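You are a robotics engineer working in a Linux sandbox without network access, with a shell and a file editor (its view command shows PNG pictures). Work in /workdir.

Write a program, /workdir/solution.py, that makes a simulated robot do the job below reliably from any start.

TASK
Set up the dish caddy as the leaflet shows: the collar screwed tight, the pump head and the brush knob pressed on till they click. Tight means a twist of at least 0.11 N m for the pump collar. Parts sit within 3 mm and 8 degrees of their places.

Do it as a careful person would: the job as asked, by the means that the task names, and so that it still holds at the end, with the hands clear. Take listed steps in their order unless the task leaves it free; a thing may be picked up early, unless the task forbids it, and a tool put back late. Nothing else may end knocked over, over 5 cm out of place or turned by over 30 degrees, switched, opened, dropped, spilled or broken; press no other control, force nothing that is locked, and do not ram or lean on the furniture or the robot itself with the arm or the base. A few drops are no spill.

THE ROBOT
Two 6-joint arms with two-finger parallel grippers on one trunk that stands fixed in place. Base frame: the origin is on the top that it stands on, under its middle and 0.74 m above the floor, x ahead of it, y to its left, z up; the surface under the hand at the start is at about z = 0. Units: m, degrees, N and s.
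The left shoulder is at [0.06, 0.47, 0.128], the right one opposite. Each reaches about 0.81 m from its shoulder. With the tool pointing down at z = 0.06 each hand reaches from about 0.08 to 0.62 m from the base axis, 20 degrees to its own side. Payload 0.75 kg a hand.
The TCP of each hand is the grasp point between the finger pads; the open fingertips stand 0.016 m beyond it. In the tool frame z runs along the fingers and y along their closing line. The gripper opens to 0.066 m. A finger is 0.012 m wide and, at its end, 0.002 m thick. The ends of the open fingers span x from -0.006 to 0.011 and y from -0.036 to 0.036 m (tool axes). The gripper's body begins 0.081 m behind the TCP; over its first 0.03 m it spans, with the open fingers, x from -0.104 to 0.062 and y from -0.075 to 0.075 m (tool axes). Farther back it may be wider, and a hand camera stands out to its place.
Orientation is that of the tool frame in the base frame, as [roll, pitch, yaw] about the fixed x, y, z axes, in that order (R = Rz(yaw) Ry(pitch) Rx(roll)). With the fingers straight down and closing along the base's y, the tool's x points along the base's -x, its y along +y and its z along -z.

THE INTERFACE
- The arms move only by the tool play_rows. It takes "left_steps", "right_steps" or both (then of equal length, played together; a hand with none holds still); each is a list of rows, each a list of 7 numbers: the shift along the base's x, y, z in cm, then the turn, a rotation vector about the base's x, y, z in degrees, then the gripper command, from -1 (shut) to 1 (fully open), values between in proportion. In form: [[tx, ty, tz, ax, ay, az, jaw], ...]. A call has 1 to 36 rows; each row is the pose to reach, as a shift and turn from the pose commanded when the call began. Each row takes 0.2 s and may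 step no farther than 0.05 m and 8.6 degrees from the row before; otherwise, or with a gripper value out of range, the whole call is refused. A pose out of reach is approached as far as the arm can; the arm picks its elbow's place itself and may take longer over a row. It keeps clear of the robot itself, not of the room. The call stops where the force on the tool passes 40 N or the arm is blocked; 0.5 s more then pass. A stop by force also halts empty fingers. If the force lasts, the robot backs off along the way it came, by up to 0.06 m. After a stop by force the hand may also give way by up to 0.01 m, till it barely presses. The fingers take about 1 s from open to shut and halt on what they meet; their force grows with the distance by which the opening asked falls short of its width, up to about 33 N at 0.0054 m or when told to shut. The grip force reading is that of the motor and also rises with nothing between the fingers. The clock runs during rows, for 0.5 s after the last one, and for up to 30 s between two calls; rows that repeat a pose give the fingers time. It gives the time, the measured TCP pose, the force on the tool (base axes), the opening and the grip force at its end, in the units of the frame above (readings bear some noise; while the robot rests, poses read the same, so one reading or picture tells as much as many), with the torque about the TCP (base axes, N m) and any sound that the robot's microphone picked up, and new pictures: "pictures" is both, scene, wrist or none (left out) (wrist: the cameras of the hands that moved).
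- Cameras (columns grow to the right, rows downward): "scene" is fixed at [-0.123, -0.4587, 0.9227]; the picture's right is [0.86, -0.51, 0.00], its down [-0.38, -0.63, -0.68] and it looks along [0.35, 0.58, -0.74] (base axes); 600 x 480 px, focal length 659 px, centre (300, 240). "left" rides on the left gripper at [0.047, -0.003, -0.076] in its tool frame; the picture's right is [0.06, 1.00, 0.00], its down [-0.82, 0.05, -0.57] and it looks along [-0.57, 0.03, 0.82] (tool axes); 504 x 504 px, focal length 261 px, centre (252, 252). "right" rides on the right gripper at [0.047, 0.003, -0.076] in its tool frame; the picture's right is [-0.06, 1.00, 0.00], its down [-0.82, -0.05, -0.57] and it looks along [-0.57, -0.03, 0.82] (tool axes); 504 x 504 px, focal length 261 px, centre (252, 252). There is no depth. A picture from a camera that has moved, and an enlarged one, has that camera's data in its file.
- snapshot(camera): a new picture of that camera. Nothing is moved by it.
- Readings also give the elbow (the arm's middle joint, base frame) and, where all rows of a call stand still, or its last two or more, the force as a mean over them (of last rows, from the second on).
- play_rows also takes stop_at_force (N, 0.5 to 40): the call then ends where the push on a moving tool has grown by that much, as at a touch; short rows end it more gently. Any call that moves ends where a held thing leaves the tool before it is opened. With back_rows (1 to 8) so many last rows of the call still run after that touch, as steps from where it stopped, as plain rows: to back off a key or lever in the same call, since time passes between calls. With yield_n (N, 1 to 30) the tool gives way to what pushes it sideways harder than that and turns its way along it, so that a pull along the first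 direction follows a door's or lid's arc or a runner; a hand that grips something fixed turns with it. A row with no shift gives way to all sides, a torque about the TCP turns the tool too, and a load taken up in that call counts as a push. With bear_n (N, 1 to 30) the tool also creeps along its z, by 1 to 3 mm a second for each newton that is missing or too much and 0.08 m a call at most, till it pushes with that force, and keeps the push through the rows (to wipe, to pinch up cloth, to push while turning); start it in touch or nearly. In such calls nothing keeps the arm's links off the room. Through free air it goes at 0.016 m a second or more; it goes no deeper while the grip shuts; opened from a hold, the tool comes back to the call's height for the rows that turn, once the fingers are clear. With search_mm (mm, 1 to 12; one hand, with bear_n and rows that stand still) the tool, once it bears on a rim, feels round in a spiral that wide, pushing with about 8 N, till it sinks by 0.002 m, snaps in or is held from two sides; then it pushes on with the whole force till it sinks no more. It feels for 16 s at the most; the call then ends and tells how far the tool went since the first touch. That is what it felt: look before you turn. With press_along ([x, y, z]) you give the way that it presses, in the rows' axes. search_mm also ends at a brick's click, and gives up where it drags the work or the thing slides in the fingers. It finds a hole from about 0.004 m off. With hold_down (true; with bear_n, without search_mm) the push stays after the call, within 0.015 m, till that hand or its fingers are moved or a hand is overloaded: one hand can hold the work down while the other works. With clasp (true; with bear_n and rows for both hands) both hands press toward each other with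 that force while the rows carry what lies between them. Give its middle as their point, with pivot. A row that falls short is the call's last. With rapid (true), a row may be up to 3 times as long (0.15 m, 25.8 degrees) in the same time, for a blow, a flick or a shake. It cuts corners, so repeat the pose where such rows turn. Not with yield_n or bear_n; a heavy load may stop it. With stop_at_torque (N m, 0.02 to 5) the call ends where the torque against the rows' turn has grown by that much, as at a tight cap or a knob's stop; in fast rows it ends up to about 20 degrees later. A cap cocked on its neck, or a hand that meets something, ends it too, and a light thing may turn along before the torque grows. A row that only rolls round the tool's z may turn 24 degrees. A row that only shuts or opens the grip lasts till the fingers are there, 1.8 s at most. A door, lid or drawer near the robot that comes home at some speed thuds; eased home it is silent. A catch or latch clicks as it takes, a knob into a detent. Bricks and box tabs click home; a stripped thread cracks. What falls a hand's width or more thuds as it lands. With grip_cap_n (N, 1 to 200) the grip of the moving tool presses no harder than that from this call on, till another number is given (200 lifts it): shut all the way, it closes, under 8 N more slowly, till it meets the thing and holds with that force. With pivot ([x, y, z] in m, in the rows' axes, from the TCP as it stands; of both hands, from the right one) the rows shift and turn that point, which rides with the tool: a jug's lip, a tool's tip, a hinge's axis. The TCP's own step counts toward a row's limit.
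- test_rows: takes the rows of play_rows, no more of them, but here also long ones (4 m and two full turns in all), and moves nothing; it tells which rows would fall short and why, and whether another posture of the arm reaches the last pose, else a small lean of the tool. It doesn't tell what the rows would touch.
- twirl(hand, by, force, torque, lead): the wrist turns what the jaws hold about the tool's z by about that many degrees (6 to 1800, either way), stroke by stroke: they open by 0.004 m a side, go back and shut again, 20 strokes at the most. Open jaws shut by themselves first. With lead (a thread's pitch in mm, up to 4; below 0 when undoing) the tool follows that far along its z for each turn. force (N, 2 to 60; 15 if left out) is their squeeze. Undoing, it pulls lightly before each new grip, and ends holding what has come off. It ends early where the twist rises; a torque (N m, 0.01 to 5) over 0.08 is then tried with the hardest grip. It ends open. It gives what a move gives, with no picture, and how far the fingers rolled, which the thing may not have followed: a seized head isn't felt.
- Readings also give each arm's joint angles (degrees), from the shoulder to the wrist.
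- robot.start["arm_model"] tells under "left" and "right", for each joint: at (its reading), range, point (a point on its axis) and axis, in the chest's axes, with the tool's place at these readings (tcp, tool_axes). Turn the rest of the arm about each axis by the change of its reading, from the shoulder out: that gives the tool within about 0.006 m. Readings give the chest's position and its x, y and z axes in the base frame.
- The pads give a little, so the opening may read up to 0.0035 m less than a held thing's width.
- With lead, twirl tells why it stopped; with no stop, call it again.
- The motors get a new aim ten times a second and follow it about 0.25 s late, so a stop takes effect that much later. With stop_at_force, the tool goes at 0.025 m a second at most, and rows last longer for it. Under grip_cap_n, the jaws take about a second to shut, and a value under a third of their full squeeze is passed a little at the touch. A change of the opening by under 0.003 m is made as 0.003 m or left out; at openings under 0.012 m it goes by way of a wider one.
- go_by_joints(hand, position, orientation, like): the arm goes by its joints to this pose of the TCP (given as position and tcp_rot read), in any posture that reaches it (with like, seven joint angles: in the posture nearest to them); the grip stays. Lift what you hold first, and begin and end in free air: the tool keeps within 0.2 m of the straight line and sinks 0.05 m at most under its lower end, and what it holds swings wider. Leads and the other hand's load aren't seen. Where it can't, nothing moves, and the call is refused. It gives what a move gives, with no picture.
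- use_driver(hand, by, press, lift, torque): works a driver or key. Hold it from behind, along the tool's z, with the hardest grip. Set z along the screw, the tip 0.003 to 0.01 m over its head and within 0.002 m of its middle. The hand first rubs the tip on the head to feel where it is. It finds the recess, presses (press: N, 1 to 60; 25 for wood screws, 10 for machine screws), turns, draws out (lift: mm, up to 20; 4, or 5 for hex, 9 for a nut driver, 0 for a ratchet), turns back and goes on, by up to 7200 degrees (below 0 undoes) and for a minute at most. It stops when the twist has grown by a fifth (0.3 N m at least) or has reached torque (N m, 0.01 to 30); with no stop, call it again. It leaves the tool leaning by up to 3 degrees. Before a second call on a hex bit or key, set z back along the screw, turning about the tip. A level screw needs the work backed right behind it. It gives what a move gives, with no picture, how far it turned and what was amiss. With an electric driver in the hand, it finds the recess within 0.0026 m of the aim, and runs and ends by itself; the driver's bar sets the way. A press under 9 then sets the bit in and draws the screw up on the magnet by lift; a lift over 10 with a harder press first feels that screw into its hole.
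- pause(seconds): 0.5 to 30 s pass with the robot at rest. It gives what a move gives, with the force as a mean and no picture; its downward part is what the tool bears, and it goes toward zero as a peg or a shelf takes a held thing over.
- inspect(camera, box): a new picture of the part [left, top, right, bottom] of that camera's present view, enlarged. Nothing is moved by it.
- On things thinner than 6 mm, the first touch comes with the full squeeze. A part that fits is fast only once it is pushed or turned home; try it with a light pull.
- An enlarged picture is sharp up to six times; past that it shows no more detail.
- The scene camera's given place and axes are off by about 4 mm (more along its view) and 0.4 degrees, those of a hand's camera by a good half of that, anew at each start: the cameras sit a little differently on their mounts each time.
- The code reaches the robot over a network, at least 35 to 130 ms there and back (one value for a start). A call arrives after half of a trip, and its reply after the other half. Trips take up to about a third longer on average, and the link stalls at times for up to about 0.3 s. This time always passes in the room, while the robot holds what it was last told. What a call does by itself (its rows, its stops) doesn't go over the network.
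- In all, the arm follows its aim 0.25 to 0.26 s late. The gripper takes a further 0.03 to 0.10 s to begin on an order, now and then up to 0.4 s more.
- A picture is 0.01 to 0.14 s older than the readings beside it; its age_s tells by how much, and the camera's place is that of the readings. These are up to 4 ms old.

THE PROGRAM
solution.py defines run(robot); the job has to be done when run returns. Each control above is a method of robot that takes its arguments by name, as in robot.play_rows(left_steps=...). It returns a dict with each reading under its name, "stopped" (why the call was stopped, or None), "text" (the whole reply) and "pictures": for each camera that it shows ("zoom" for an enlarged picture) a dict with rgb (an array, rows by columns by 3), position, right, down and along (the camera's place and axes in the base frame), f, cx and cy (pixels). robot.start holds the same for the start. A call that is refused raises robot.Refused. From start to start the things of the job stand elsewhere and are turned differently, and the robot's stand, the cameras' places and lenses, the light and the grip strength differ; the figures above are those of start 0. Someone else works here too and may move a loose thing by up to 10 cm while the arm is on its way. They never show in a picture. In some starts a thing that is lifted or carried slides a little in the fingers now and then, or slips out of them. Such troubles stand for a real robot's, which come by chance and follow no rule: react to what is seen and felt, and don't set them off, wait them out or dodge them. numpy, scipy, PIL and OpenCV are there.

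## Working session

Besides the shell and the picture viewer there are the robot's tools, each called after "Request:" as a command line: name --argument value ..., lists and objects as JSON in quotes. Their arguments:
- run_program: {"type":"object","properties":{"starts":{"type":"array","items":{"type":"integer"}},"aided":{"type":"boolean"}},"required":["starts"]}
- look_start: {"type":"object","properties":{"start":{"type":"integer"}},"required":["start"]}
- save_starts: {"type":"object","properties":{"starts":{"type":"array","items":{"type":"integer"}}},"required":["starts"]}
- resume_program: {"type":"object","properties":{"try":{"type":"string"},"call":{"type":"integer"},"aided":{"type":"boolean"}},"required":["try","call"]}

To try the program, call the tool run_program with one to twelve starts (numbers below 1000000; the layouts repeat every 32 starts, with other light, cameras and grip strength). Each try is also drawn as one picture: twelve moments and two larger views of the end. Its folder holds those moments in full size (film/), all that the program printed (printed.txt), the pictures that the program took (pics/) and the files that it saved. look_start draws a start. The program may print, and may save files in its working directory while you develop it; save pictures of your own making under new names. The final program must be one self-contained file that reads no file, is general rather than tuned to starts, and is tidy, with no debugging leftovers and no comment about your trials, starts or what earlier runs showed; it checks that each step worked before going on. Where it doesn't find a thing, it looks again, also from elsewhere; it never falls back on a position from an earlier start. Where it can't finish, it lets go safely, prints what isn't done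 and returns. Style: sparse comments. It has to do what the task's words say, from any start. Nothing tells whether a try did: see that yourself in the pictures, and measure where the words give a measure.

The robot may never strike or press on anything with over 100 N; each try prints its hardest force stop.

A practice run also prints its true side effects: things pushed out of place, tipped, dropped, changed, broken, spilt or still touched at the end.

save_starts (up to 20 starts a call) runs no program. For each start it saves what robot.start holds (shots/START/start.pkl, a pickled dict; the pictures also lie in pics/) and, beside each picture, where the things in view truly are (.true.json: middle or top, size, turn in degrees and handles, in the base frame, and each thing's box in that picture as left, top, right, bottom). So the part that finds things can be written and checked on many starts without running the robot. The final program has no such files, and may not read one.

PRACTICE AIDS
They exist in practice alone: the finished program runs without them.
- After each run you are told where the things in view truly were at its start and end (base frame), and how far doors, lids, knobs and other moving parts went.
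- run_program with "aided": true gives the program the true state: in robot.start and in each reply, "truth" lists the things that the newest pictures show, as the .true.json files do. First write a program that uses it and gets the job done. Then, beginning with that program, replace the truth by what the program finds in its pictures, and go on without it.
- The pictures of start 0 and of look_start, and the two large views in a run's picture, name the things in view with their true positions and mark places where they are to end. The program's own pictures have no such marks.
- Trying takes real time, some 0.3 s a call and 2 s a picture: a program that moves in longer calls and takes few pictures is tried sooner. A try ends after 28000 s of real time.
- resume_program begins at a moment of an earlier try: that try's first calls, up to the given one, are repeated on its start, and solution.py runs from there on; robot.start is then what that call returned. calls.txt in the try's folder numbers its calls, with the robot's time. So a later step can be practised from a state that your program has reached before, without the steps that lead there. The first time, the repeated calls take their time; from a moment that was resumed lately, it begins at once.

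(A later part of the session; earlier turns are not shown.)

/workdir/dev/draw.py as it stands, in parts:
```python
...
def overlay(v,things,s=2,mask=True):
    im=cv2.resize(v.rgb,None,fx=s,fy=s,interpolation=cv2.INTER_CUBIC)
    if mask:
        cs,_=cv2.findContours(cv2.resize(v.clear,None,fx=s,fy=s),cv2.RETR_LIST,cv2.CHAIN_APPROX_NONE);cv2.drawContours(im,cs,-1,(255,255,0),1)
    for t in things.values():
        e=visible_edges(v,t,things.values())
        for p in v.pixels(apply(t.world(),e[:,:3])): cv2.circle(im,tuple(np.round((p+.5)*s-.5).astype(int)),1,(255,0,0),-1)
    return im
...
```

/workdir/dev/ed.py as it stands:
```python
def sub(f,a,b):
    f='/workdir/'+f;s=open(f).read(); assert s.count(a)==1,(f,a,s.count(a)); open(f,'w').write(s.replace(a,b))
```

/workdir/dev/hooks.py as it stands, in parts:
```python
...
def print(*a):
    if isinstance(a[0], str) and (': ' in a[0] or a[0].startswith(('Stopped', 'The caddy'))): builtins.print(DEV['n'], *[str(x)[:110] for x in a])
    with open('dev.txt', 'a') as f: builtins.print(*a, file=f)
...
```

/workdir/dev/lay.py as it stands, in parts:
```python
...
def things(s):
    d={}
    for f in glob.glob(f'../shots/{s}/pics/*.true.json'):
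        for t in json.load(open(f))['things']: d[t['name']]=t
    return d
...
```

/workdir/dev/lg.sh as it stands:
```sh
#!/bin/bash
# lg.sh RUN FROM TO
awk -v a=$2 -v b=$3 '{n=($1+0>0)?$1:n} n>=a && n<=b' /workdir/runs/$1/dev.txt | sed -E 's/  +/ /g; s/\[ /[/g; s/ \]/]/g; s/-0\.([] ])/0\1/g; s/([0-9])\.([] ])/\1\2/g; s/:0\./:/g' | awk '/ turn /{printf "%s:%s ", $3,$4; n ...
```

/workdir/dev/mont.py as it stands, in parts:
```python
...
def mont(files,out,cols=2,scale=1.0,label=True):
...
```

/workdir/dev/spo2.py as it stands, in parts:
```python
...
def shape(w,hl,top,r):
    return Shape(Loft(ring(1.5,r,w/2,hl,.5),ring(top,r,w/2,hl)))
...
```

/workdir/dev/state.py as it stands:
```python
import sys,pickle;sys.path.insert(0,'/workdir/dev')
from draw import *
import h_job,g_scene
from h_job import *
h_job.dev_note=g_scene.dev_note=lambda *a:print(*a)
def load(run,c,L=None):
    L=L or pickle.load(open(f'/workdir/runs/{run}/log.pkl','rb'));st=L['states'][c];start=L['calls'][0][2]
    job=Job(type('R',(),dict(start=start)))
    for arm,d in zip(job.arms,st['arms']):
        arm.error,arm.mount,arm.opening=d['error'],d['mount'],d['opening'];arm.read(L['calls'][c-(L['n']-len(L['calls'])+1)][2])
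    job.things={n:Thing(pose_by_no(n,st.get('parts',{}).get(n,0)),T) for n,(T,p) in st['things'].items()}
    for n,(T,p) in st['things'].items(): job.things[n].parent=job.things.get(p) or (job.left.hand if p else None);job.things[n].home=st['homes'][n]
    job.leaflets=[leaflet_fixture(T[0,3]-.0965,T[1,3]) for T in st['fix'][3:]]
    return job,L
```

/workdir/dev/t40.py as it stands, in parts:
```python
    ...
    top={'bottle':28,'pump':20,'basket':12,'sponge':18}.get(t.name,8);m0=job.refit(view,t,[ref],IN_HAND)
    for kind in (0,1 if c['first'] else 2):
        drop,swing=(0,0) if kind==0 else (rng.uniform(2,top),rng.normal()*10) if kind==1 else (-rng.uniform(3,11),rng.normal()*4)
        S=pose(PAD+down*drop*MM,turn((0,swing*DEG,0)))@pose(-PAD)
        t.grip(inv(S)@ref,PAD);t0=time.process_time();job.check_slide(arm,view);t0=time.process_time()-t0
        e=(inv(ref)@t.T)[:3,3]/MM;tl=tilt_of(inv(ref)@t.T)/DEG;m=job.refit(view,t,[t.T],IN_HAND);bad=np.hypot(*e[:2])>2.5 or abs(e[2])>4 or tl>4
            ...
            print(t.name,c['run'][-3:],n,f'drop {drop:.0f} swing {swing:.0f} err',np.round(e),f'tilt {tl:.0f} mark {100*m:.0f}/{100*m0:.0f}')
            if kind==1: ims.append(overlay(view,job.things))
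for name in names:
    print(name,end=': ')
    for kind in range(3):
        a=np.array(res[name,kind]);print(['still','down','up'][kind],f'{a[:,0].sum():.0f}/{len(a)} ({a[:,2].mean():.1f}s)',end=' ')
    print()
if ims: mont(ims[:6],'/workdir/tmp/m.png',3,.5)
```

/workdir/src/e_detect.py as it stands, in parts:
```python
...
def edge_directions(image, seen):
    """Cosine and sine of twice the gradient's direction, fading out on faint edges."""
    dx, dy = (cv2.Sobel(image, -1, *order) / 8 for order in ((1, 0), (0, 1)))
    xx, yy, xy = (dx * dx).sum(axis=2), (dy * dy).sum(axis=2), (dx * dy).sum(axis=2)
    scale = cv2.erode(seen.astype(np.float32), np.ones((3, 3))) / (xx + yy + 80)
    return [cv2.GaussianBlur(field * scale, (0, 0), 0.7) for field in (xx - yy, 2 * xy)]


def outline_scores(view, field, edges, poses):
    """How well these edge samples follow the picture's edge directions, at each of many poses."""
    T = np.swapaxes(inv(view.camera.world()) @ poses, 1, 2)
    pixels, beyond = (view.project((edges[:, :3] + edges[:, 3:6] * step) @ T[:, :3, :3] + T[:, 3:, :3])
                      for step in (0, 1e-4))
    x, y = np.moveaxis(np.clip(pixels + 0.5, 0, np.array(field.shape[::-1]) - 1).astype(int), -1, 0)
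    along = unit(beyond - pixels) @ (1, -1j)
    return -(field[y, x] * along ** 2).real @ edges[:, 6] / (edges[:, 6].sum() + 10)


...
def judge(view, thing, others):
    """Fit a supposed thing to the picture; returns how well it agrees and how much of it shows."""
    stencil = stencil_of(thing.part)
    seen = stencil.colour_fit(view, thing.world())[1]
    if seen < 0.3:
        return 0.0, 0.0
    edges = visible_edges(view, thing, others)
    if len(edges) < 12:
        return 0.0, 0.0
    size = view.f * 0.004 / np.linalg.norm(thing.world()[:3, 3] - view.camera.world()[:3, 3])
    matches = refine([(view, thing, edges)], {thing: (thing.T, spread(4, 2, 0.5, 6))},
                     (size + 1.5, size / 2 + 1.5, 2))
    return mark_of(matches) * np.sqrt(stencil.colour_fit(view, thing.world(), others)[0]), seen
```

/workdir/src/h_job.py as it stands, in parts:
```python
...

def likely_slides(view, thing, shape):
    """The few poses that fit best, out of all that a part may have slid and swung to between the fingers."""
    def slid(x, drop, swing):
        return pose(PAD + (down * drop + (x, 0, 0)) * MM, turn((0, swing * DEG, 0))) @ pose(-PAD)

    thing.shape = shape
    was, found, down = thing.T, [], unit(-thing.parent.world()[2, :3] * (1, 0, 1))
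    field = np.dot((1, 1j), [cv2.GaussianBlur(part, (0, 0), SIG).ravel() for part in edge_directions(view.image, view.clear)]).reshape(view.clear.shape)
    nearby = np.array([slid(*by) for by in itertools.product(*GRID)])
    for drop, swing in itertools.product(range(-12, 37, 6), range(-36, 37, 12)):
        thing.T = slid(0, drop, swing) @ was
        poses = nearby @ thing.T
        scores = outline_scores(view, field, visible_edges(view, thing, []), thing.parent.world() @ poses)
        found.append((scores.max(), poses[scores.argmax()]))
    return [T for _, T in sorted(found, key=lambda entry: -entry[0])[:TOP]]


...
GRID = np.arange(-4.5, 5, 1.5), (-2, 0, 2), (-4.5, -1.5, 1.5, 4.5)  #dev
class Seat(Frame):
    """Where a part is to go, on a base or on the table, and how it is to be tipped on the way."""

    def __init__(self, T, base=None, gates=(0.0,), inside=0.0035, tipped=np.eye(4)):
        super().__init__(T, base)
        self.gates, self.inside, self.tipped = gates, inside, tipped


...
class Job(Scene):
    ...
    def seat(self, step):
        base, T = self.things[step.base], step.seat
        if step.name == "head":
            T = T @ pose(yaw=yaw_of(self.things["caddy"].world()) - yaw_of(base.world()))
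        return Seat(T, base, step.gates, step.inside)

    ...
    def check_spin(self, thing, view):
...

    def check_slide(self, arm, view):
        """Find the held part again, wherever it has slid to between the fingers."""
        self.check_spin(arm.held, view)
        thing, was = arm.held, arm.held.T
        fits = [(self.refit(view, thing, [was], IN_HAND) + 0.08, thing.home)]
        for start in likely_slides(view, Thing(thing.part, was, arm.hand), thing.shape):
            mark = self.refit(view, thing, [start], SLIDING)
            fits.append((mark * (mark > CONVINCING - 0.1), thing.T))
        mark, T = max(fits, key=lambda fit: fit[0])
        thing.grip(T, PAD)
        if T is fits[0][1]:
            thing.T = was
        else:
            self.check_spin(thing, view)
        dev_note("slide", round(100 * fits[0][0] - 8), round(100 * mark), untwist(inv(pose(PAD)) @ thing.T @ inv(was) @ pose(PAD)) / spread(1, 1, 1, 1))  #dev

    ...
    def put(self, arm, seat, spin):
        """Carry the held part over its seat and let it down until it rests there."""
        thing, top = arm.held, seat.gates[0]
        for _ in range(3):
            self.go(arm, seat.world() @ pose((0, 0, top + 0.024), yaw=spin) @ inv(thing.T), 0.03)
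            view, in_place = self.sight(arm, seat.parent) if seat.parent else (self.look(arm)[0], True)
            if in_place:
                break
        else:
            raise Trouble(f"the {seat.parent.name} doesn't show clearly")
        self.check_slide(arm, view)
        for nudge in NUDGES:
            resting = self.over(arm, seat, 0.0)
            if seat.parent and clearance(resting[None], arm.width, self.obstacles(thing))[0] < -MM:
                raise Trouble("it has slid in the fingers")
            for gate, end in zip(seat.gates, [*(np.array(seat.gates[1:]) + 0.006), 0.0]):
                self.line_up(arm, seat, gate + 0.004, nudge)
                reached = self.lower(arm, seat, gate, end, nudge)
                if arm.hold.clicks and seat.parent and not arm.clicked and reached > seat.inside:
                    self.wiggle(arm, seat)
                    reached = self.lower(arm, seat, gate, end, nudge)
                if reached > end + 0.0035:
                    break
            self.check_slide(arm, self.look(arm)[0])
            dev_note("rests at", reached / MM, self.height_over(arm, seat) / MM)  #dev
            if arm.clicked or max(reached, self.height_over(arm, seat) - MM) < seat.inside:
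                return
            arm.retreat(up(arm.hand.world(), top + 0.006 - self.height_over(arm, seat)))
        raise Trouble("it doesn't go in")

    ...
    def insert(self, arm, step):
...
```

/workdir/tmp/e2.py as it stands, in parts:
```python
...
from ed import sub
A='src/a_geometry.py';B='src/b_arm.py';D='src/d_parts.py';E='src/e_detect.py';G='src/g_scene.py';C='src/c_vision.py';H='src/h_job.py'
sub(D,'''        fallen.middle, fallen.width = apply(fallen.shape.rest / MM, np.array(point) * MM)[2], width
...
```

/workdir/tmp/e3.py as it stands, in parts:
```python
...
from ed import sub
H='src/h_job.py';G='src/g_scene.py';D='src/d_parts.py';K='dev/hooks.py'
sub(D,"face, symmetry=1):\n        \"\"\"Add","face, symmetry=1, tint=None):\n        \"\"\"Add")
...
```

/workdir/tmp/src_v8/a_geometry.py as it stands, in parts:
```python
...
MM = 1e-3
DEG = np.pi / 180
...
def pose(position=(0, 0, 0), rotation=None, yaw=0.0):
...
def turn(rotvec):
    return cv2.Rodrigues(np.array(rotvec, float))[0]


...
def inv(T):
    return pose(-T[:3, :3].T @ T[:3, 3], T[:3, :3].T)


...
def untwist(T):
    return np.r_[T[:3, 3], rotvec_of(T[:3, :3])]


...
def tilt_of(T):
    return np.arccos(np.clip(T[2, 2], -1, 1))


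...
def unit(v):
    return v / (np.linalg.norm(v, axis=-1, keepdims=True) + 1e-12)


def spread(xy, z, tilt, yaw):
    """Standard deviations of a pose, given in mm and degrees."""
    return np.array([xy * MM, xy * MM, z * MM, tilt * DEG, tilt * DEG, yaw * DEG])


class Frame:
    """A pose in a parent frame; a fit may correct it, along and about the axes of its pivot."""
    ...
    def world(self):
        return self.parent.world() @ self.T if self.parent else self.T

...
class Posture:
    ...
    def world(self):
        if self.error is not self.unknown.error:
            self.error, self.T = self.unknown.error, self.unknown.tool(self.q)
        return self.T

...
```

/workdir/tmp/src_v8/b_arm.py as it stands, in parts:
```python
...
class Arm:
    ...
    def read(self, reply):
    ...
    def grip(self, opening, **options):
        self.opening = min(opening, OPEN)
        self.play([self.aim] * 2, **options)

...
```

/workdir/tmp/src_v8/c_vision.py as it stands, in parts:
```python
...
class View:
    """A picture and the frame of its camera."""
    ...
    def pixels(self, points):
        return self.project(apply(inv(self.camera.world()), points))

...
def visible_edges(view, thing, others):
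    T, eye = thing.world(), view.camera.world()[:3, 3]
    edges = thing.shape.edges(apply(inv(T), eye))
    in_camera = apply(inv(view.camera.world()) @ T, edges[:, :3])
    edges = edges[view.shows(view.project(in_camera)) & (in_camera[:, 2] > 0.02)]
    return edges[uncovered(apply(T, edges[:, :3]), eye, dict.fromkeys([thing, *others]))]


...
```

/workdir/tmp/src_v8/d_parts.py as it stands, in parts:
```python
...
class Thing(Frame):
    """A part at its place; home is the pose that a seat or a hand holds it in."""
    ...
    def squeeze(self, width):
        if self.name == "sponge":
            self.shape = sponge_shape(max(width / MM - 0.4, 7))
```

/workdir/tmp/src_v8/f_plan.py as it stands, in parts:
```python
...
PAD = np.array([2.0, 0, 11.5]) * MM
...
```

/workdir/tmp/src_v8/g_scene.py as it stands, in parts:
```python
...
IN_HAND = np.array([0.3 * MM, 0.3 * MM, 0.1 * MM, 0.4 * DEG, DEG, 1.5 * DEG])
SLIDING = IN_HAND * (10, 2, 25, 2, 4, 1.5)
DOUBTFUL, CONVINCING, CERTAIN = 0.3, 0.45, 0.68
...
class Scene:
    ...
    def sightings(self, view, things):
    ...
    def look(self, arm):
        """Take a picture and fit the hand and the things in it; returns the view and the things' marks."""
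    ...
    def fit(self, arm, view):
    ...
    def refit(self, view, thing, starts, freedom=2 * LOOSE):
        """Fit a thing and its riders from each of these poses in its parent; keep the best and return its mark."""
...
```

```bash
cd /workdir/dev && python3 - <<'E'
from ed import sub
sub('src/h_job.py','likely_slides(view, Thing(thing.part, was, arm.hand), thing.shape):','likely_slides(view, thing, was, self.things.values()):')
sub('src/h_job.py','def likely_slides(view, thing, shape):','def likely_slides(view, thing, was, others):')
sub('src/h_job.py','''    thing.shape = shape
    was, found, down = thing.T, [], unit''','''    found, down = [], unit''')
sub('src/h_job.py','visible_edges(view, thing, [])','visible_edges(view, thing, others)')
E
(python3 t40.py pump,collar,head,cup v > ../tmp/o2.txt) & python3 t40.py bottle,brush,knob,basket,sponge v; wait; cat ../tmp/o2.txt
```

```text
brush 192 268 drop -11 swing -1 err [  3. -10.  -3.] tilt 20 mark 67/72
knob 192 314 drop -10 swing -2 err [ 8.  2. -9.] tilt 10 mark 55/85
basket 192 346 drop 4 swing -21 err [-0. -5. -3.] tilt 5 mark 64/84
brush 196 254 drop -7 swing -1 err [-3.  1.  3.] tilt 2 mark 55/73
knob 196 295 drop -4 swing 6 err [ -7.   7. -31.] tilt 18 mark 0/80
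sponge 196 361 drop -6 swing 2 err [-0.  3.  2.] tilt 3 mark 72/66
sponge 198 368 drop -6 swing -6 err [-0.  5.  3.] tilt 4 mark 65/63
knob 201 294 drop 6 swing -4 err [-1. -0.  7.] tilt 3 mark 77/91
basket 201 322 drop 5 swing 12 err [-0. -6. -4.] tilt 7 mark 57/77
basket 201 334 drop -7 swing 1 err [-0. -7. -5.] tilt 7 mark 56/83
brush 206 247 drop -9 swing -4 err [ 0.  2. -9.] tilt 4 mark 35/68
knob 206 275 drop -10 swing 6 err [ -8.   8. -27.] tilt 17 mark 47/86
brush 212 276 drop -10 swing -2 err [ -6. -23. -33.] tilt 35 mark 51/70
basket 212 346 drop -5 swing -8 err [-0. -5. -3.] tilt 6 mark 59/74
basket 212 356 drop -5 swing 1 err [-1. -5. -2.] tilt 6 mark 56/79
bottle 218 52 drop -8 swing 1 err [ 3. -1.  0.] tilt 2 mark 45/65
knob 218 310 drop 5 swing -2 err [-1.  1.  6.] tilt 17 mark 60/54
knob 218 320 drop -10 swing 3 err [0. 0. 1.] tilt 6 mark 61/73
brush 219 276 drop -10 swing -2 err [-8. 11.  6.] tilt 12 mark 51/75
basket 219 359 drop 0 swing 0 err [0. 3. 2.] tilt 4 mark 83/65
basket 219 359 drop -7 swing -3 err [1. 3. 2.] tilt 4 mark 83/65
brush 220 275 drop -10 swing 6 err [ 4. -0. -1.] tilt 9 mark 60/81
brush 160 277 drop -7 swing -9 err [-2.  2.  5.] tilt 4 mark 58/73
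brush 162 263 drop -6 swing 8 err [3. 5. 1.] tilt 14 mark 63/74
knob 162 291 drop -5 swing -8 err [ -2.   5. -35.] tilt 15 mark 66/71
basket 162 338 drop 0 swing 0 err [ 1.  1. -4.] tilt 0 mark 75/54
basket 162 338 drop 10 swing 8 err [ 1.  1. -4.] tilt 0 mark 77/54
basket 162 346 drop -5 swing -8 err [ 0.  3. -4.] tilt 1 mark 75/50
basket 163 318 drop 12 swing 3 err [ 0. -5. -3.] tilt 5 mark 59/76
brush 165 272 drop -6 swing 6 err [-1.  6.  1.] tilt 13 mark 65/65
knob 165 289 drop 7 swing 24 err [ 1. -2. 13.] tilt 42 mark 45/85
basket 165 328 drop -10 swing 0 err [  0. -16. -10.] tilt 15 mark 49/87
sponge 165 356 drop -5 swing 1 err [-0. -9. -1.] tilt 11 mark 62/79
knob 166 291 drop 3 swing -19 err [ 2. -1. -0.] tilt 5 mark 85/71
basket 166 322 drop 5 swing 12 err [-0. -5. -3.] tilt 5 mark 65/85
basket 166 334 drop -7 swing 1 err [ 0. -5. -3.] tilt 5 mark 57/81
knob 167 284 drop 6 swing -2 err [-0. -0.  3.] tilt 10 mark 74/72
knob 167 292 drop -9 swing -7 err [ -7.  12. -25.] tilt 21 mark 61/71
basket 167 356 drop -5 swing 1 err [-0. -6. -4.] tilt 6 mark 56/79
sponge 167 383 drop -3 swing -2 err [-0. 20. -3.] tilt 19 mark 55/78
bottle 168 46 drop -10 swing 5 err [ 1. -4.  2.] tilt 3 mark 42/41
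brush 169 273 drop -5 swing 2 err [ 3. -6.  0.] tilt 16 mark 54/82
knob 169 295 drop 3 swing 14 err [-2. -2.  7.] tilt 0 mark 76/96
basket 169 361 drop -6 swing 2 err [-0. -3. -2.] tilt 6 mark 60/83
sponge 169 393 drop -6 swing -2 err [ 0. -6. -5.] tilt 10 mark 72/78
sponge 170 385 drop -6 swing 3 err [-0. -3. -6.] tilt 3 mark 47/67
knob 171 305 drop -9 swing -4 err [ -7. -11. -31.] tilt 46 mark 82/79
bottle 173 35 drop 11 swing 8 err [-6. -1.  1.] tilt 4 mark 52/64
brush 173 263 drop -6 swing 8 err [-3.  0.  3.] tilt 2 mark 57/70
knob 173 314 drop -10 swing -2 err [  0.  13. -30.] tilt 22 mark 86/70
brush 174 252 drop 5 swing -3 err [ 0. -4. -3.] tilt 2 mark 42/81
brush 174 263 drop -6 swing 8 err [ 0. -2.  1.] tilt 14 mark 46/80
sponge 174 376 drop -7 swing -3 err [0. 3. 1.] tilt 3 mark 73/69
bottle: still 0/44 (0.4s) down 1/22 (0.4s) up 2/22 (0.5s) 
brush: still 0/44 (0.5s) down 1/22 (0.4s) up 12/22 (0.5s) 
knob: still 0/49 (0.3s) down 6/22 (0.3s) up 8/27 (0.3s) 
basket: still 2/48 (0.5s) down 5/22 (0.4s) up 9/26 (0.5s) 
sponge: still 0/45 (0.3s) down 0/22 (0.3s) up 7/23 (0.4s) 
pump 192 86 drop -8 swing -1 err [-8.  8. -5.] tilt 8 mark 52/72
cup 193 233 drop -4 swing 5 err [-21.   6. -28.] tilt 39 mark 68/77
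pump 196 62 drop 13 swing -15 err [-0.  0. -5.] tilt 2 mark 76/83
pump 201 86 drop -8 swing -1 err [-3.  8. -4.] tilt 5 mark 68/64
pump 206 63 drop 12 swing 23 err [-2.  3. 10.] tilt 0 mark 65/68
head 206 191 drop 8 swing -5 err [-0.  0. -7.] tilt 1 mark 57/54
head 206 199 drop -8 swing 2 err [-2.  4.  1.] tilt 15 mark 65/48
collar 212 95 drop 0 swing 0 err [ 2. -2.  1.] tilt 10 mark 76/67
collar 212 95 drop 5 swing -2 err [ 2. -2.  1.] tilt 10 mark 77/67
collar 212 120 drop -10 swing 4 err [ 1. -1.  1.] tilt 6 mark 82/74
cup 212 237 drop -7 swing 2 err [-22.   0. -30.] tilt 38 mark 58/73
pump 218 67 drop 9 swing 0 err [-0.  0.  6.] tilt 1 mark 68/67
pump 218 86 drop -8 swing -1 err [-12.   6.  -2.] tilt 8 mark 68/51
cup 220 235 drop 5 swing 5 err [  3. -11. -30.] tilt 30 mark 53/76
cup 220 245 drop -6 swing 1 err [  4. -14. -32.] tilt 33 mark 73/74
pump 160 80 drop 0 swing 0 err [-2.  2.  0.] tilt 1 mark 78/67
pump 160 80 drop -9 swing -2 err [-2.  2.  0.] tilt 1 mark 78/67
cup 160 243 drop -7 swing 0 err [ 20.  -5. -36.] tilt 33 mark 62/69
collar 162 114 drop 0 swing 0 err [ -3.   3. -29.] tilt 23 mark 68/56
cup 162 235 drop 0 swing 0 err [ -4.   7. -31.] tilt 14 mark 63/65
cup 162 235 drop -7 swing 2 err [-12.  21. -28.] tilt 42 mark 62/65
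collar 163 114 drop -9 swing 1 err [ 2. -9. -2.] tilt 34 mark 64/54
cup 165 240 drop -8 swing -1 err [ 10.  17. -34.] tilt 36 mark 96/77
pump 167 86 drop -8 swing -1 err [-4.  2.  0.] tilt 2 mark 81/54
collar 167 101 drop 8 swing -20 err [ 1. -1. -0.] tilt 6 mark 57/55
collar 167 118 drop -10 swing 2 err [  1.  -0. -30.] tilt 9 mark 71/77
cup 167 235 drop -7 swing 2 err [  2.  -8. -32.] tilt 21 mark 74/77
collar 169 123 drop -8 swing -1 err [ -1.   3. -29.] tilt 21 mark 81/65
head 169 208 drop 8 swing -15 err [ 0. -0. -6.] tilt 4 mark 73/69
head 169 221 drop -7 swing -1 err [  1.   2. -36.] tilt 1 mark 60/71
head 170 209 drop -5 swing -1 err [ 1.  4. -3.] tilt 4 mark 65/60
cup 170 258 drop -6 swing 0 err [-13.  13. -34.] tilt 33 mark 79/70
head 173 201 drop 8 swing -6 err [ 0. -2. -1.] tilt 5 mark 84/63
cup 173 237 drop -7 swing 2 err [-18.  10. -33.] tilt 36 mark 79/76
pump 174 65 drop 3 swing 2 err [-1.  1.  5.] tilt 1 mark 79/79
pump: still 1/44 (0.4s) down 4/22 (0.4s) up 5/22 (0.4s) 
collar: still 2/44 (0.3s) down 2/22 (0.3s) up 4/22 (0.3s) 
head: still 0/46 (0.4s) down 3/22 (0.4s) up 3/24 (0.4s) 
cup: still 1/47 (0.5s) down 1/22 (0.5s) up 9/25 (0.5s) 
```

```bash
cd /workdir/dev && python3 - <<'E'
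from ed import sub
s=open('../src/h_job.py').read()
a=s.index("def likely_slides(")
b=s.index("class Seat(Frame):")
sub('src/h_job.py',s[a:b],'''def slides(hand, xs, drops, swings):
    """Shifts in mm and swings in degrees that a part can make between the fingers."""
    down = unit(-hand.world()[2, :3] * (1, 0, 1))
    return np.array([pose(PAD + (down * drop + (x, 0, 0)) * MM, turn((0, swing * DEG, 0))) @ pose(-PAD)
                     for x, drop, swing in itertools.product(xs, drops, swings)])


import os  #dev
SIG, TOP = float(os.environ.get("SIG", 2.5)), int(os.environ.get("TOP", 6))  #dev
''')
s=open('../src/h_job.py').read()
a=s.index("    def check_slide(")
b=s.index("        thing.grip(T, PAD)\n        if T is fits[0][1]:")
sub('src/h_job.py',s[a:b],'''    def likely_slides(self, arm, view, floor):
        """The few poses that fit best, out of all that the held part may have slid to above that level."""
        thing, was, found, field = arm.held, arm.held.T, [], edge_field(view, SIG)
        nearby = slides(arm.hand, np.arange(-4.5, 5, 1.5), (-2, 0, 2), (-4.5, -1.5, 1.5, 4.5))
        for T in slides(arm.hand, [0], range(-12, 37, 6), range(-36, 37, 12)) @ was:
            thing.T = T
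            if thing.world()[2, 3] > floor - 0.004:
                edges = visible_edges(view, thing, self.things.values())
                scores = outline_scores(view, field, edges, arm.hand.world() @ nearby @ T)
                found.append((scores.max(), nearby[scores.argmax()] @ T))
        thing.T = was
        return [T for _, T in sorted(found, key=lambda entry: -entry[0])[:TOP]]

    def check_slide(self, arm, view, seat):
        """Find the held part again, wherever it has slid to between the fingers."""
        self.check_spin(arm.held, view)
        thing, was = arm.held, arm.held.T
        starts = self.likely_slides(arm, view, seat.world()[2, 3])
        fits = [(self.refit(view, thing, [was], IN_HAND) + 0.08, thing.home)]
        for _ in range(2):
            for start in starts:
                mark = self.refit(view, thing, [start], SLIDING)
                fits.append((mark * (mark > CONVINCING - 0.1), thing.T))
            mark, T = max(fits, key=lambda fit: fit[0])
            starts = slides(arm.hand, (-2, 0, 2), (-2, 0, 2), (-4, 0, 4)) @ T if mark < 0.8 else []
        mark, T = max(fits, key=lambda fit: fit[0])
''')
sub('src/h_job.py','        self.check_slide(arm, view)\n','        self.check_slide(arm, view, seat)\n')
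sub('src/h_job.py','self.check_slide(arm, self.look(arm)[0])','self.check_slide(arm, self.look(arm)[0], seat)')
sub('src/e_detect.py','''def outline_scores(''','''def edge_field(view, blur):
    """The picture's edge directions as complex numbers, spread out over some pixels."""
    cos, sin = (cv2.GaussianBlur(field, (0, 0), blur) for field in edge_directions(view.image, view.clear))
    return cos + 1j * sin


def outline_scores(''')
sub('src/e_detect.py','/ (edges[:, 6].sum() + 10)','/ np.sqrt(edges[:, 6].sum() + 1)')
sub('dev/t40.py','job.check_slide(arm,view)','job.check_slide(arm,view,seat)')
sub('dev/t40.py','    for kind in (0,1 if','    seat=job.seat(arm.hold)\n    if np.linalg.norm((seat.world()-t.world())[:2,3])>.03: seat=Seat(np.eye(4))\n    for kind in (0,1 if')
E
(python3 t40.py pump,collar,head,cup v > ../tmp/o2.txt) & python3 t40.py bottle,brush,knob,basket,sponge v; wait; cat ../tmp/o2.txt
```

```text
knob 192 314 drop -10 swing -2 err [ 8.  2. -9.] tilt 10 mark 55/85
basket 192 346 drop 4 swing -21 err [-0. -3. -2.] tilt 4 mark 55/84
knob 201 294 drop 6 swing -4 err [-5. -1.  9.] tilt 6 mark 67/91
basket 201 322 drop 5 swing 12 err [-0. -6. -2.] tilt 7 mark 61/77
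brush 206 247 drop -9 swing -4 err [ 0.  2. -9.] tilt 4 mark 35/68
basket 212 346 drop -5 swing -8 err [-0. -5. -3.] tilt 6 mark 59/74
brush 218 285 drop -3 swing 2 err [  4. -14.   3.] tilt 30 mark 51/54
knob 218 310 drop 5 swing -2 err [-1.  1.  6.] tilt 17 mark 62/54
brush 219 276 drop -10 swing -2 err [-8. 11.  6.] tilt 12 mark 52/75
basket 219 359 drop 0 swing 0 err [0. 3. 2.] tilt 4 mark 83/65
basket 219 359 drop -7 swing -3 err [1. 3. 2.] tilt 4 mark 83/65
brush 160 277 drop -7 swing -9 err [-2.  1.  5.] tilt 4 mark 61/73
basket 162 338 drop 0 swing 0 err [ 1.  1. -4.] tilt 0 mark 77/54
basket 162 338 drop 10 swing 8 err [ 1.  1. -4.] tilt 0 mark 76/54
basket 163 318 drop 12 swing 3 err [-0. -5. -3.] tilt 6 mark 61/76
sponge 165 356 drop -5 swing 1 err [-1. -9. -1.] tilt 12 mark 65/79
basket 166 322 drop 5 swing 12 err [-0. -5. -3.] tilt 5 mark 65/85
sponge 166 362 drop -4 swing 5 err [1. 3. 1.] tilt 1 mark 69/62
knob 167 284 drop 6 swing -2 err [-0. -0.  3.] tilt 10 mark 74/72
knob 169 295 drop 3 swing 14 err [-5. -3.  9.] tilt 8 mark 74/96
brush 171 270 drop 0 swing 0 err [ 1. -3. -2.] tilt 4 mark 72/57
brush 171 270 drop -6 swing 7 err [ 1. -3. -2.] tilt 4 mark 72/57
bottle 173 35 drop 11 swing 8 err [-7. -2.  1.] tilt 4 mark 50/64
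brush 174 263 drop -6 swing 8 err [-0. -2.  1.] tilt 10 mark 55/80
bottle: still 0/44 (0.5s) down 1/22 (0.6s) up 0/22 (0.4s) 
brush: still 1/44 (0.4s) down 0/22 (0.6s) up 6/22 (0.4s) 
knob: still 0/49 (0.2s) down 4/22 (0.3s) up 1/27 (0.2s) 
basket: still 2/48 (0.4s) down 5/22 (0.5s) up 2/26 (0.4s) 
sponge: still 0/45 (0.2s) down 0/22 (0.3s) up 2/23 (0.3s) 
head 196 200 drop -8 swing -2 err [ 0. -1. -3.] tilt 20 mark 55/58
pump 206 63 drop 12 swing 23 err [-1.  3. -7.] tilt 4 mark 62/68
head 206 191 drop 8 swing -5 err [-0. -0. -8.] tilt 2 mark 59/54
head 206 199 drop -8 swing 2 err [-2.  4.  0.] tilt 14 mark 66/48
collar 212 95 drop 0 swing 0 err [ 2. -1.  1.] tilt 9 mark 77/67
collar 212 95 drop 5 swing -2 err [ 2. -1.  1.] tilt 9 mark 79/67
collar 212 120 drop -10 swing 4 err [ 1. -1.  1.] tilt 6 mark 82/74
pump 218 67 drop 9 swing 0 err [-0.  0.  6.] tilt 1 mark 68/67
pump 218 86 drop -8 swing -1 err [-4.  1. -0.] tilt 3 mark 70/51
head 218 226 drop -8 swing 7 err [-3. 11. -2.] tilt 32 mark 50/55
cup 219 237 drop 5 swing 5 err [ 6. -6. -1.] tilt 20 mark 58/96
cup 220 235 drop 5 swing 5 err [  0.   1. -21.] tilt 2 mark 57/76
pump 160 80 drop 0 swing 0 err [-2.  2.  0.] tilt 1 mark 78/67
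pump 160 80 drop -9 swing -2 err [-2.  2.  0.] tilt 1 mark 78/67
collar 163 114 drop -9 swing 1 err [ 2. -9. -2.] tilt 34 mark 55/54
collar 167 101 drop 8 swing -20 err [ 1. -1. -0.] tilt 6 mark 58/55
cup 167 228 drop 6 swing 6 err [  0.  -0. -22.] tilt 1 mark 58/76
head 169 208 drop 0 swing 0 err [ 0.  1. -1.] tilt 5 mark 79/69
head 169 208 drop 8 swing -15 err [ 1.  2. -0.] tilt 7 mark 81/69
head 169 221 drop 0 swing 0 err [ 1.  1. -1.] tilt 4 mark 71/71
head 169 221 drop -7 swing -1 err [ 1.  2. -0.] tilt 6 mark 82/71
head 170 209 drop -5 swing -1 err [ 1.  3. -3.] tilt 2 mark 62/60
head 173 201 drop 0 swing 0 err [ 0. -2. -1.] tilt 4 mark 81/63
head 173 201 drop 8 swing -6 err [  2.  -5. -13.] tilt 14 mark 52/63
head 173 211 drop 0 swing 0 err [ 0. -2. -2.] tilt 5 mark 80/63
head 173 211 drop -7 swing -0 err [ 0. -2. -1.] tilt 5 mark 81/63
pump 174 65 drop 3 swing 2 err [-1.  1.  4.] tilt 0 mark 81/79
pump 174 83 drop -6 swing -2 err [-2.  3. -3.] tilt 3 mark 80/71
pump: still 1/44 (0.3s) down 3/22 (0.4s) up 3/22 (0.3s) 
collar: still 1/44 (0.3s) down 2/22 (0.4s) up 2/22 (0.3s) 
head: still 4/46 (0.3s) down 3/22 (0.5s) up 6/24 (0.3s) 
cup: still 0/47 (0.5s) down 3/22 (0.7s) up 0/25 (0.5s) 
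```

```bash
cd /workdir/dev && python3 - <<'E'
from ed import sub
sub('dev/t40.py',"            if kind==1: ims","""            tr=[x for x in c['L']['calls'][1][2]['truth'] if t.name in x['name'].split()[-1]]
            if tr and kind==0: print('     true tilt',tr[0]['tilt'],'new',round(tilt_of(t.world())/DEG),'old',round(tilt_of(arm.hand.world()@ref)/DEG));ims.append(overlay(view,job.things))
            if 0: ims""")
sub('dev/t40.py',"    for kind in (0,1 if c['first'] else 2):","    for kind in (0,1 if c['first'] else 2)[:1 if 'still' in sys.argv else 2]:")
sub('dev/t40.py',"    for kind in range(3):\n        a=","    for kind in range(1 if 'still' in sys.argv else 3):\n        a=")
E
(python3 t40.py brush,basket still > ../tmp/o2.txt) & python3 t40.py pump,collar,head still; wait; cat ../tmp/o2.txt
```

```text
collar 212 95 drop 0 swing 0 err [ 2. -1.  1.] tilt 9 mark 77/67
     true tilt 1 new 20 old 11
pump 160 80 drop 0 swing 0 err [-2.  2.  0.] tilt 1 mark 78/67
     true tilt 0 new 1 old 0
head 169 208 drop 0 swing 0 err [ 0.  1. -1.] tilt 5 mark 79/69
     true tilt 2 new 3 old 3
head 169 221 drop 0 swing 0 err [ 1.  1. -1.] tilt 4 mark 71/71
     true tilt 3 new 5 old 0
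head 173 201 drop 0 swing 0 err [ 0. -2. -1.] tilt 4 mark 81/63
     true tilt 1 new 4 old 2
head 173 211 drop 0 swing 0 err [ 0. -2. -2.] tilt 5 mark 80/63
     true tilt 1 new 5 old 0
pump: still 1/44 (0.3s) 
collar: still 1/44 (0.3s) 
head: still 4/46 (0.3s) 
basket 219 359 drop 0 swing 0 err [0. 3. 2.] tilt 4 mark 83/65
     true tilt 2 new 3 old 6
basket 162 338 drop 0 swing 0 err [ 1.  1. -4.] tilt 0 mark 77/54
     true tilt 1 new 1 old 1
brush 171 270 drop 0 swing 0 err [ 1. -3. -2.] tilt 4 mark 72/57
     true tilt 0 new 1 old 6
brush: still 1/44 (0.4s) 
basket: still 2/48 (0.4s) 
```

```bash
cd /workdir/dev && cat > t42.py <<'E'
import sys,collections,time;sys.path.insert(0,'/workdir/dev')
from state import *
res=collections.defaultdict(list)
for c in pickle.load(open('../tmp/slides.pkl','rb')):
    n=c['n'];job,L=load(c['run'],n,c['L']);st=L['states'][n];arm=job.left
    t=arm.held=job.things[c['name']];arm.hand.T=st['arms'][0]['res'];t.squeeze(arm.width)
    view=View(c['pic'],Frame(arm.mount,arm.hand),arm.width)
    s=job.sightings(view,[t]);res[t.name].append(s[0][2][:,6].sum() if s else 0)
for k,v in res.items(): print(k,np.percentile(v,[0,10,50,90]))
E
python3 t42.py; sh lg.sh 035_start212 88 122 | grep -v down
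```

```text
bottle [102.8  138.91 150.9  163.4 ]
pump [30.5 34.5 58.5 96. ]
collar [47.   49.72 65.65 79.21]
head [59.8 73.2 75.7 80.6]
cup [131.  150.6 166.5 172.2]
brush [ 78.    91.8  109.25 113.5 ]
knob [50.  57.3 63.7 67.9]
basket [163.   178.25 217.   227.15]
sponge [ 96.   98.  125.  128.5]
91 gripped 31.9 23.5
92 look collar:79 [0 0 0 0 0 0] 
92 in hand [0.2 -0.1 -1.9 0 0 0.1]
95 look caddy:92 holder:83 pump:49 collar:58 bottle:59 [-0.2 0 0.5 0 0 0] held err [-0.1 0.3 -0.9] tilt 1.1/1
95 slide 55 68 [-0.6 0 0.3 -0.1 -10.2 -0.2]
100 look caddy:92 holder:78 pump:60 collar:64 bottle:52 [-0.1 0.1 0.3 0 -0.1 0] held err [0.4 -0.9 -1.1] tilt 0.4/11
100 offer 38.0 [-1 -0.9 -0.1]
102 look caddy:90 holder:77 pump:40 collar:63 bottle:55 [-0.3 0.1 0.5 0 -0.1 0] held err [0 -1 -1.3] tilt 0.1/11
102 offer 38.0 [1.2 0.7 -1.3]
104 look caddy:91 holder:78 pump:44 collar:64 bottle:53 [-0.1 -0.1 0.4 0 -0.1 0] held err [0.4 -0.8 -1.7] tilt 0.5/11
104 offer 38.0 [-1 -0.6 0.3]
107 look caddy:89 holder:77 pump:41 collar:62 bottle:48 [-0.3 0.1 0.5 0 -0.1 0] held err [0.8 -0.7 -1.7] tilt 0.2/11
107 offer 38.0 [0.3 -0.7 0.3]
115 look caddy:87 holder:85 pump:73 collar:77 bottle:51 [0 -0.1 -0.2 0 0.1 0] held err [0.4 -0.2 -1.3] tilt 0.5/11
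115 offer 14.0 [-0.6 0.4 0.7]
120 look caddy:84 holder:86 pump:66 collar:73 bottle:56 [-0.1 0 -0.2 0 0.2 0] held err [-0.1 -0.3 -1.1] tilt 0.6/7
120 slide 75 85 [0 0 0 0 0 0]
120 rests at -0.1 -0.0
122 opened 65.0 aside 0.2
```

```bash
cd /workdir/dev && python3 - <<'E'
from ed import sub
sub('src/h_job.py','''        fits = [(self.refit(view, thing, [was], IN_HAND) + 0.08, thing.home)]
''','''        doubt = 0.2 if thing.shape.height < 0.02 else 0.08
        fits = [(self.refit(view, thing, [was], IN_HAND) + doubt, thing.home)]
''')
sub('src/h_job.py','round(100 * fits[0][0] - 8)','round(100 * (fits[0][0] - doubt))')
E
for cfg in "1.5 6" "1.5 14" "2.5 14"; do set -- $cfg; echo "== $cfg"; (SIG=$1 TOP=$2 python3 t40.py pump,collar,head,cup > ../tmp/o2.txt) & SIG=$1 TOP=$2 python3 t40.py bottle,brush,knob,basket,sponge; wait; cat ../tmp/o2.txt; done | sed -E 's/ \([0-9.]+s\)//g'
```

```text
Still running in the background as job /tmp/bash_jobs.1000/607b032c0a9b (pid 11242).
```

```bash
cat /tmp/bash_jobs.1000/607b032c0a9b/stdout /tmp/bash_jobs.1000/607b032c0a9b/stderr
```

```text
== 1.5 6
bottle: still 0/44 down 1/22 up 0/22 
brush: still 1/44 down 0/22 up 3/22 
knob: still 0/49 down 3/22 up 0/27 
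basket: still 2/48 down 5/22 up 1/26 
sponge: still 0/45 down 0/22 up 2/23 
pump: still 1/44 down 3/22 up 3/22 
collar: still 0/44 down 2/22 up 2/22 
head: still 0/46 down 3/22 up 7/24 
cup: still 0/47 down 0/22 up 0/25 
== 1.5 14
bottle: still 0/44 down 1/22 up 0/22 
brush: still 1/44 down 0/22 up 4/22 
knob: still 0/49 down 3/22 up 0/27 
basket: still 2/48 down 4/22 up 1/26 
sponge: still 0/45 down 0/22 up 2/23 
pump: still 1/44 down 3/22 up 3/22 
collar: still 0/44 down 2/22 up 1/22 
head: still 0/46 down 3/22 up 7/24 
cup: still 0/47 down 0/22 up 0/25 
== 2.5 14
bottle: still 0/44 down 1/22 up 0/22 
brush: still 1/44 down 0/22 up 7/22 
knob: still 0/49 down 5/22 up 1/27 
basket: still 2/48 down 3/22 up 2/26 
sponge: still 0/45 down 0/22 up 2/23 
pump: still 1/44 down 3/22 up 3/22 
collar: still 0/44 down 2/22 up 1/22 
head: still 0/46 down 4/22 up 5/24 
cup: still 0/47 down 0/22 up 0/25 
```

```bash
cd /workdir/dev && cat > t43.py <<'E'
import sys,collections,time;sys.path.insert(0,'/workdir/dev')
from state import *
h_job.SIG=1.5;ims=[]
for c in pickle.load(open('../tmp/slides.pkl','rb')):
    if (c['run'][-3:],c['n']) not in (('166',322),('163',318),('201',322)): continue
    n=c['n'];job,L=load(c['run'],n,c['L']);st=L['states'][n];arm=job.left
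    t=arm.held=job.things[c['name']];arm.hand.T=st['arms'][0]['res'];ref=t.T
    view=View(c['pic'],Frame(arm.mount,arm.hand),arm.width);field=edge_field(view,1.5)
    print('ref score',outline_scores(view,field,visible_edges(view,t,job.things.values()),t.world()[None]));ims.append(overlay(view,job.things))
    t.grip(inv(slides(arm.hand,[0],[5],[12])[0])@ref,PAD)
    for T in job.likely_slides(arm,view,0):
        t.T=T;sc=outline_scores(view,field,visible_edges(view,t,job.things.values()),t.world()[None])
        f=lambda T:np.round(untwist(inv(pose(PAD))@T@inv(ref)@pose(PAD))/spread(1,1,1,1),1)[[0,2,4]]
        m=job.refit(view,t,[T],SLIDING);print(sc,f(T),'->',f(t.T),round(m,2))
mont(ims,'/workdir/tmp/m.png',3,.5)
E
python3 t43.py
```

```text
ref score [7.83]
[7.46] [-1.6  3.  -4.5] -> [-1.8  4.1 -6.7] 0.56
[7.27] [-3.5  5.  -4.5] -> [-3.6  4.9 -4.1] 0.45
[6.66] [-1.9  3.  -7.5] -> [-2.   4.2 -7.5] 0.44
[6.62] [-2.9  5.  -7.5] -> [-2.   4.6 -7.1] 0.49
[5.9] [-1.1 -3.  -4.5] -> [-0.9 -3.8 -6.8] 0.53
[5.45] [-2.5 11.  -4.5] -> [-2.6 11.4 -6.6] 0.45
ref score [7.37]
[7.58] [-1.6  3.  -4.5] -> [-1.5  3.4 -5.7] 0.6
[6.91] [-2.1  5.  -4.5] -> [-1.4  3.5 -5.7] 0.59
[6.4] [-1.1 -3.  -4.5] -> [-0.8 -3.2 -5.8] 0.53
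[5.96] [-1.9  3.  -7.5] -> [-1.4  3.4 -5.5] 0.52
[5.75] [-2.6 13.  -4.5] -> [-2.3 12.6 -5.6] 0.41
[5.6] [-3.1 16.9 -4.5] -> [-2.6 16.1 -5.7] 0.4
ref score [7.99]
[7.26] [-1.5  3.  -4.5] -> [-1.3  3.5 -5.3] 0.67
[6.6] [-1.9  5.  -4.5] -> [-1.3  3.7 -5.4] 0.63
[5.82] [-1.3  5.  -7.5] -> [-1.8  5.  -7.7] 0.5
[5.67] [ 1.  -3.   4.5] -> [ 0.9 -2.1  3.2] 0.46
[5.47] [ 1.2  3.  -7.5] -> [ 1.1  2.2 -4.4] 0.46
[5.46] [-2.2 13.  -4.5] -> [-2.2 12.7 -5.3] 0.43
```

```bash
cd /workdir/dev && python3 - <<'E'
from ed import sub
sub('src/h_job.py','''import os  #dev
SIG, TOP = float(os.environ.get("SIG", 2.5)), int(os.environ.get("TOP", 6))  #dev
''','')
sub('src/h_job.py','edge_field(view, SIG)','edge_field(view)')
sub('src/h_job.py','[:TOP]','[:8]')
sub('src/h_job.py','np.arange(-4.5, 5, 1.5), (-2, 0, 2), (-4.5, -1.5, 1.5, 4.5))','np.arange(-4.5, 5, 1.5), np.arange(-2.4, 3, 1.2), range(-5, 6, 2))')
sub('src/h_job.py','(-2, 0, 2), (-2, 0, 2), (-4, 0, 4)','(-1.5, 0, 1.5), (-3, 0, 3), (-5, 0, 5)')
sub('src/e_detect.py','def edge_field(view, blur):','def edge_field(view):')
sub('src/e_detect.py','(0, 0), blur)','(0, 0), 1.5)')
E
(python3 t40.py pump,collar,head,cup > ../tmp/o2.txt) & python3 t40.py bottle,brush,knob,basket,sponge; wait; cat ../tmp/o2.txt
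```

```text
bottle: still 0/44 (0.7s) down 0/22 (0.8s) up 0/22 (0.5s) 
brush: still 1/44 (0.5s) down 0/22 (0.7s) up 7/22 (0.5s) 
knob: still 1/49 (0.3s) down 4/22 (0.4s) up 1/27 (0.2s) 
basket: still 2/48 (0.5s) down 1/22 (0.7s) up 3/26 (0.5s) 
sponge: still 0/45 (0.3s) down 0/22 (0.4s) up 3/23 (0.4s) 
pump: still 1/44 (0.4s) down 2/22 (0.6s) up 6/22 (0.4s) 
collar: still 0/44 (0.3s) down 5/22 (0.5s) up 1/22 (0.3s) 
head: still 0/46 (0.3s) down 3/22 (0.6s) up 5/24 (0.4s) 
cup: still 0/47 (0.6s) down 0/22 (0.9s) up 0/25 (0.6s) 
```

```bash
cd /workdir/dev; python3 t40.py knob still; sed -n '/def put/,/def press(/p' ../src/h_job.py | head -5; grep -h "slide" ../runs/0{30,35}*/dev.txt | grep -v "\[ *-\?0\. *-\?0\. *-\?0\. *-\?0\. *-\?0\. *-\?0\. *\]" | awk '{gsub(/[\[\]]/," "); if (($7>3||$7<-3)||($9>5||$9<-5)) print}' | cut -c1-80
```

```text
knob 166 291 drop 0 swing 0 err [ 2. -1. -0.] tilt 4 mark 84/71
     true tilt 6 new 7 old 3
knob: still 1/49 (0.3s) 
    def put(self, arm, seat, spin):
        """Carry the held part over its seat and let it down until it rests there."""
        thing, top = arm.held, seat.gates[0]
        for _ in range(3):
            self.go(arm, seat.world() @ pose((0, 0, top + 0.024), yaw=spin) @ inv(thing.T), 0.03)
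236 slide 32 69  -1.1  0.1  7.9 -0.2  2.3  0.5 
367 slide 47 78  -0.2 -0.4  3.2 -1.   0.8  0.1 
366 slide 59 73   0.9  0.3  3.5 -0.2 -0.5 -0.6 
317 slide 52 64   0.5 -0.6  4.7 -0.8 -0.   0.2 
356 slide 45 83   0.3  0.1 -3.8 -0.6 -1.2 -0.6 
340 slide 44 76  -1.  -0.5  3.5 -0.2 -3.8 -0.7 
35 slide 23 69  -0.2 -0.2 13.9 -0.2  1.6 -0.5 
640 slide 44 60  -2.4  0.6 -9.3 -0.3  1.7 -1.3 
688 slide 59 77  -0.9  0.4 -4.6 -0.4 -0.5 -0.7 
113 slide 48 69  -0.2 -0.   2.9  0.3  8.5 -0.3 
326 slide 24 45   -0.3   0.1  -3.8  -0.  -10.7   0.2 
379 slide 11 49   -2.1  -0.3  -6.8  -0.  -16.6  -0.6 
406 slide 10 55   4.2 -0.4 -5.2 -0.5 -2.5  0.9 
449 slide 3 50    5.6  -0.5   5.   -0.2 -10.3   1.2 
199 slide 42 58   -2.5  -0.2   4.6  -0.2 -18.    0.3 
95 slide 55 68   -0.6   0.    0.3  -0.1 -10.2  -0.2 
359 slide 44 65   1.   0.1 -0.1 -0.2 -6.3 -1.4 
37 slide 50 67   0.1  0.   3.4 -0.   0.1 -0.1 
341 slide 43 65  -0.5 -0.6  4.9 -0.4  0.6 -0.2 
```

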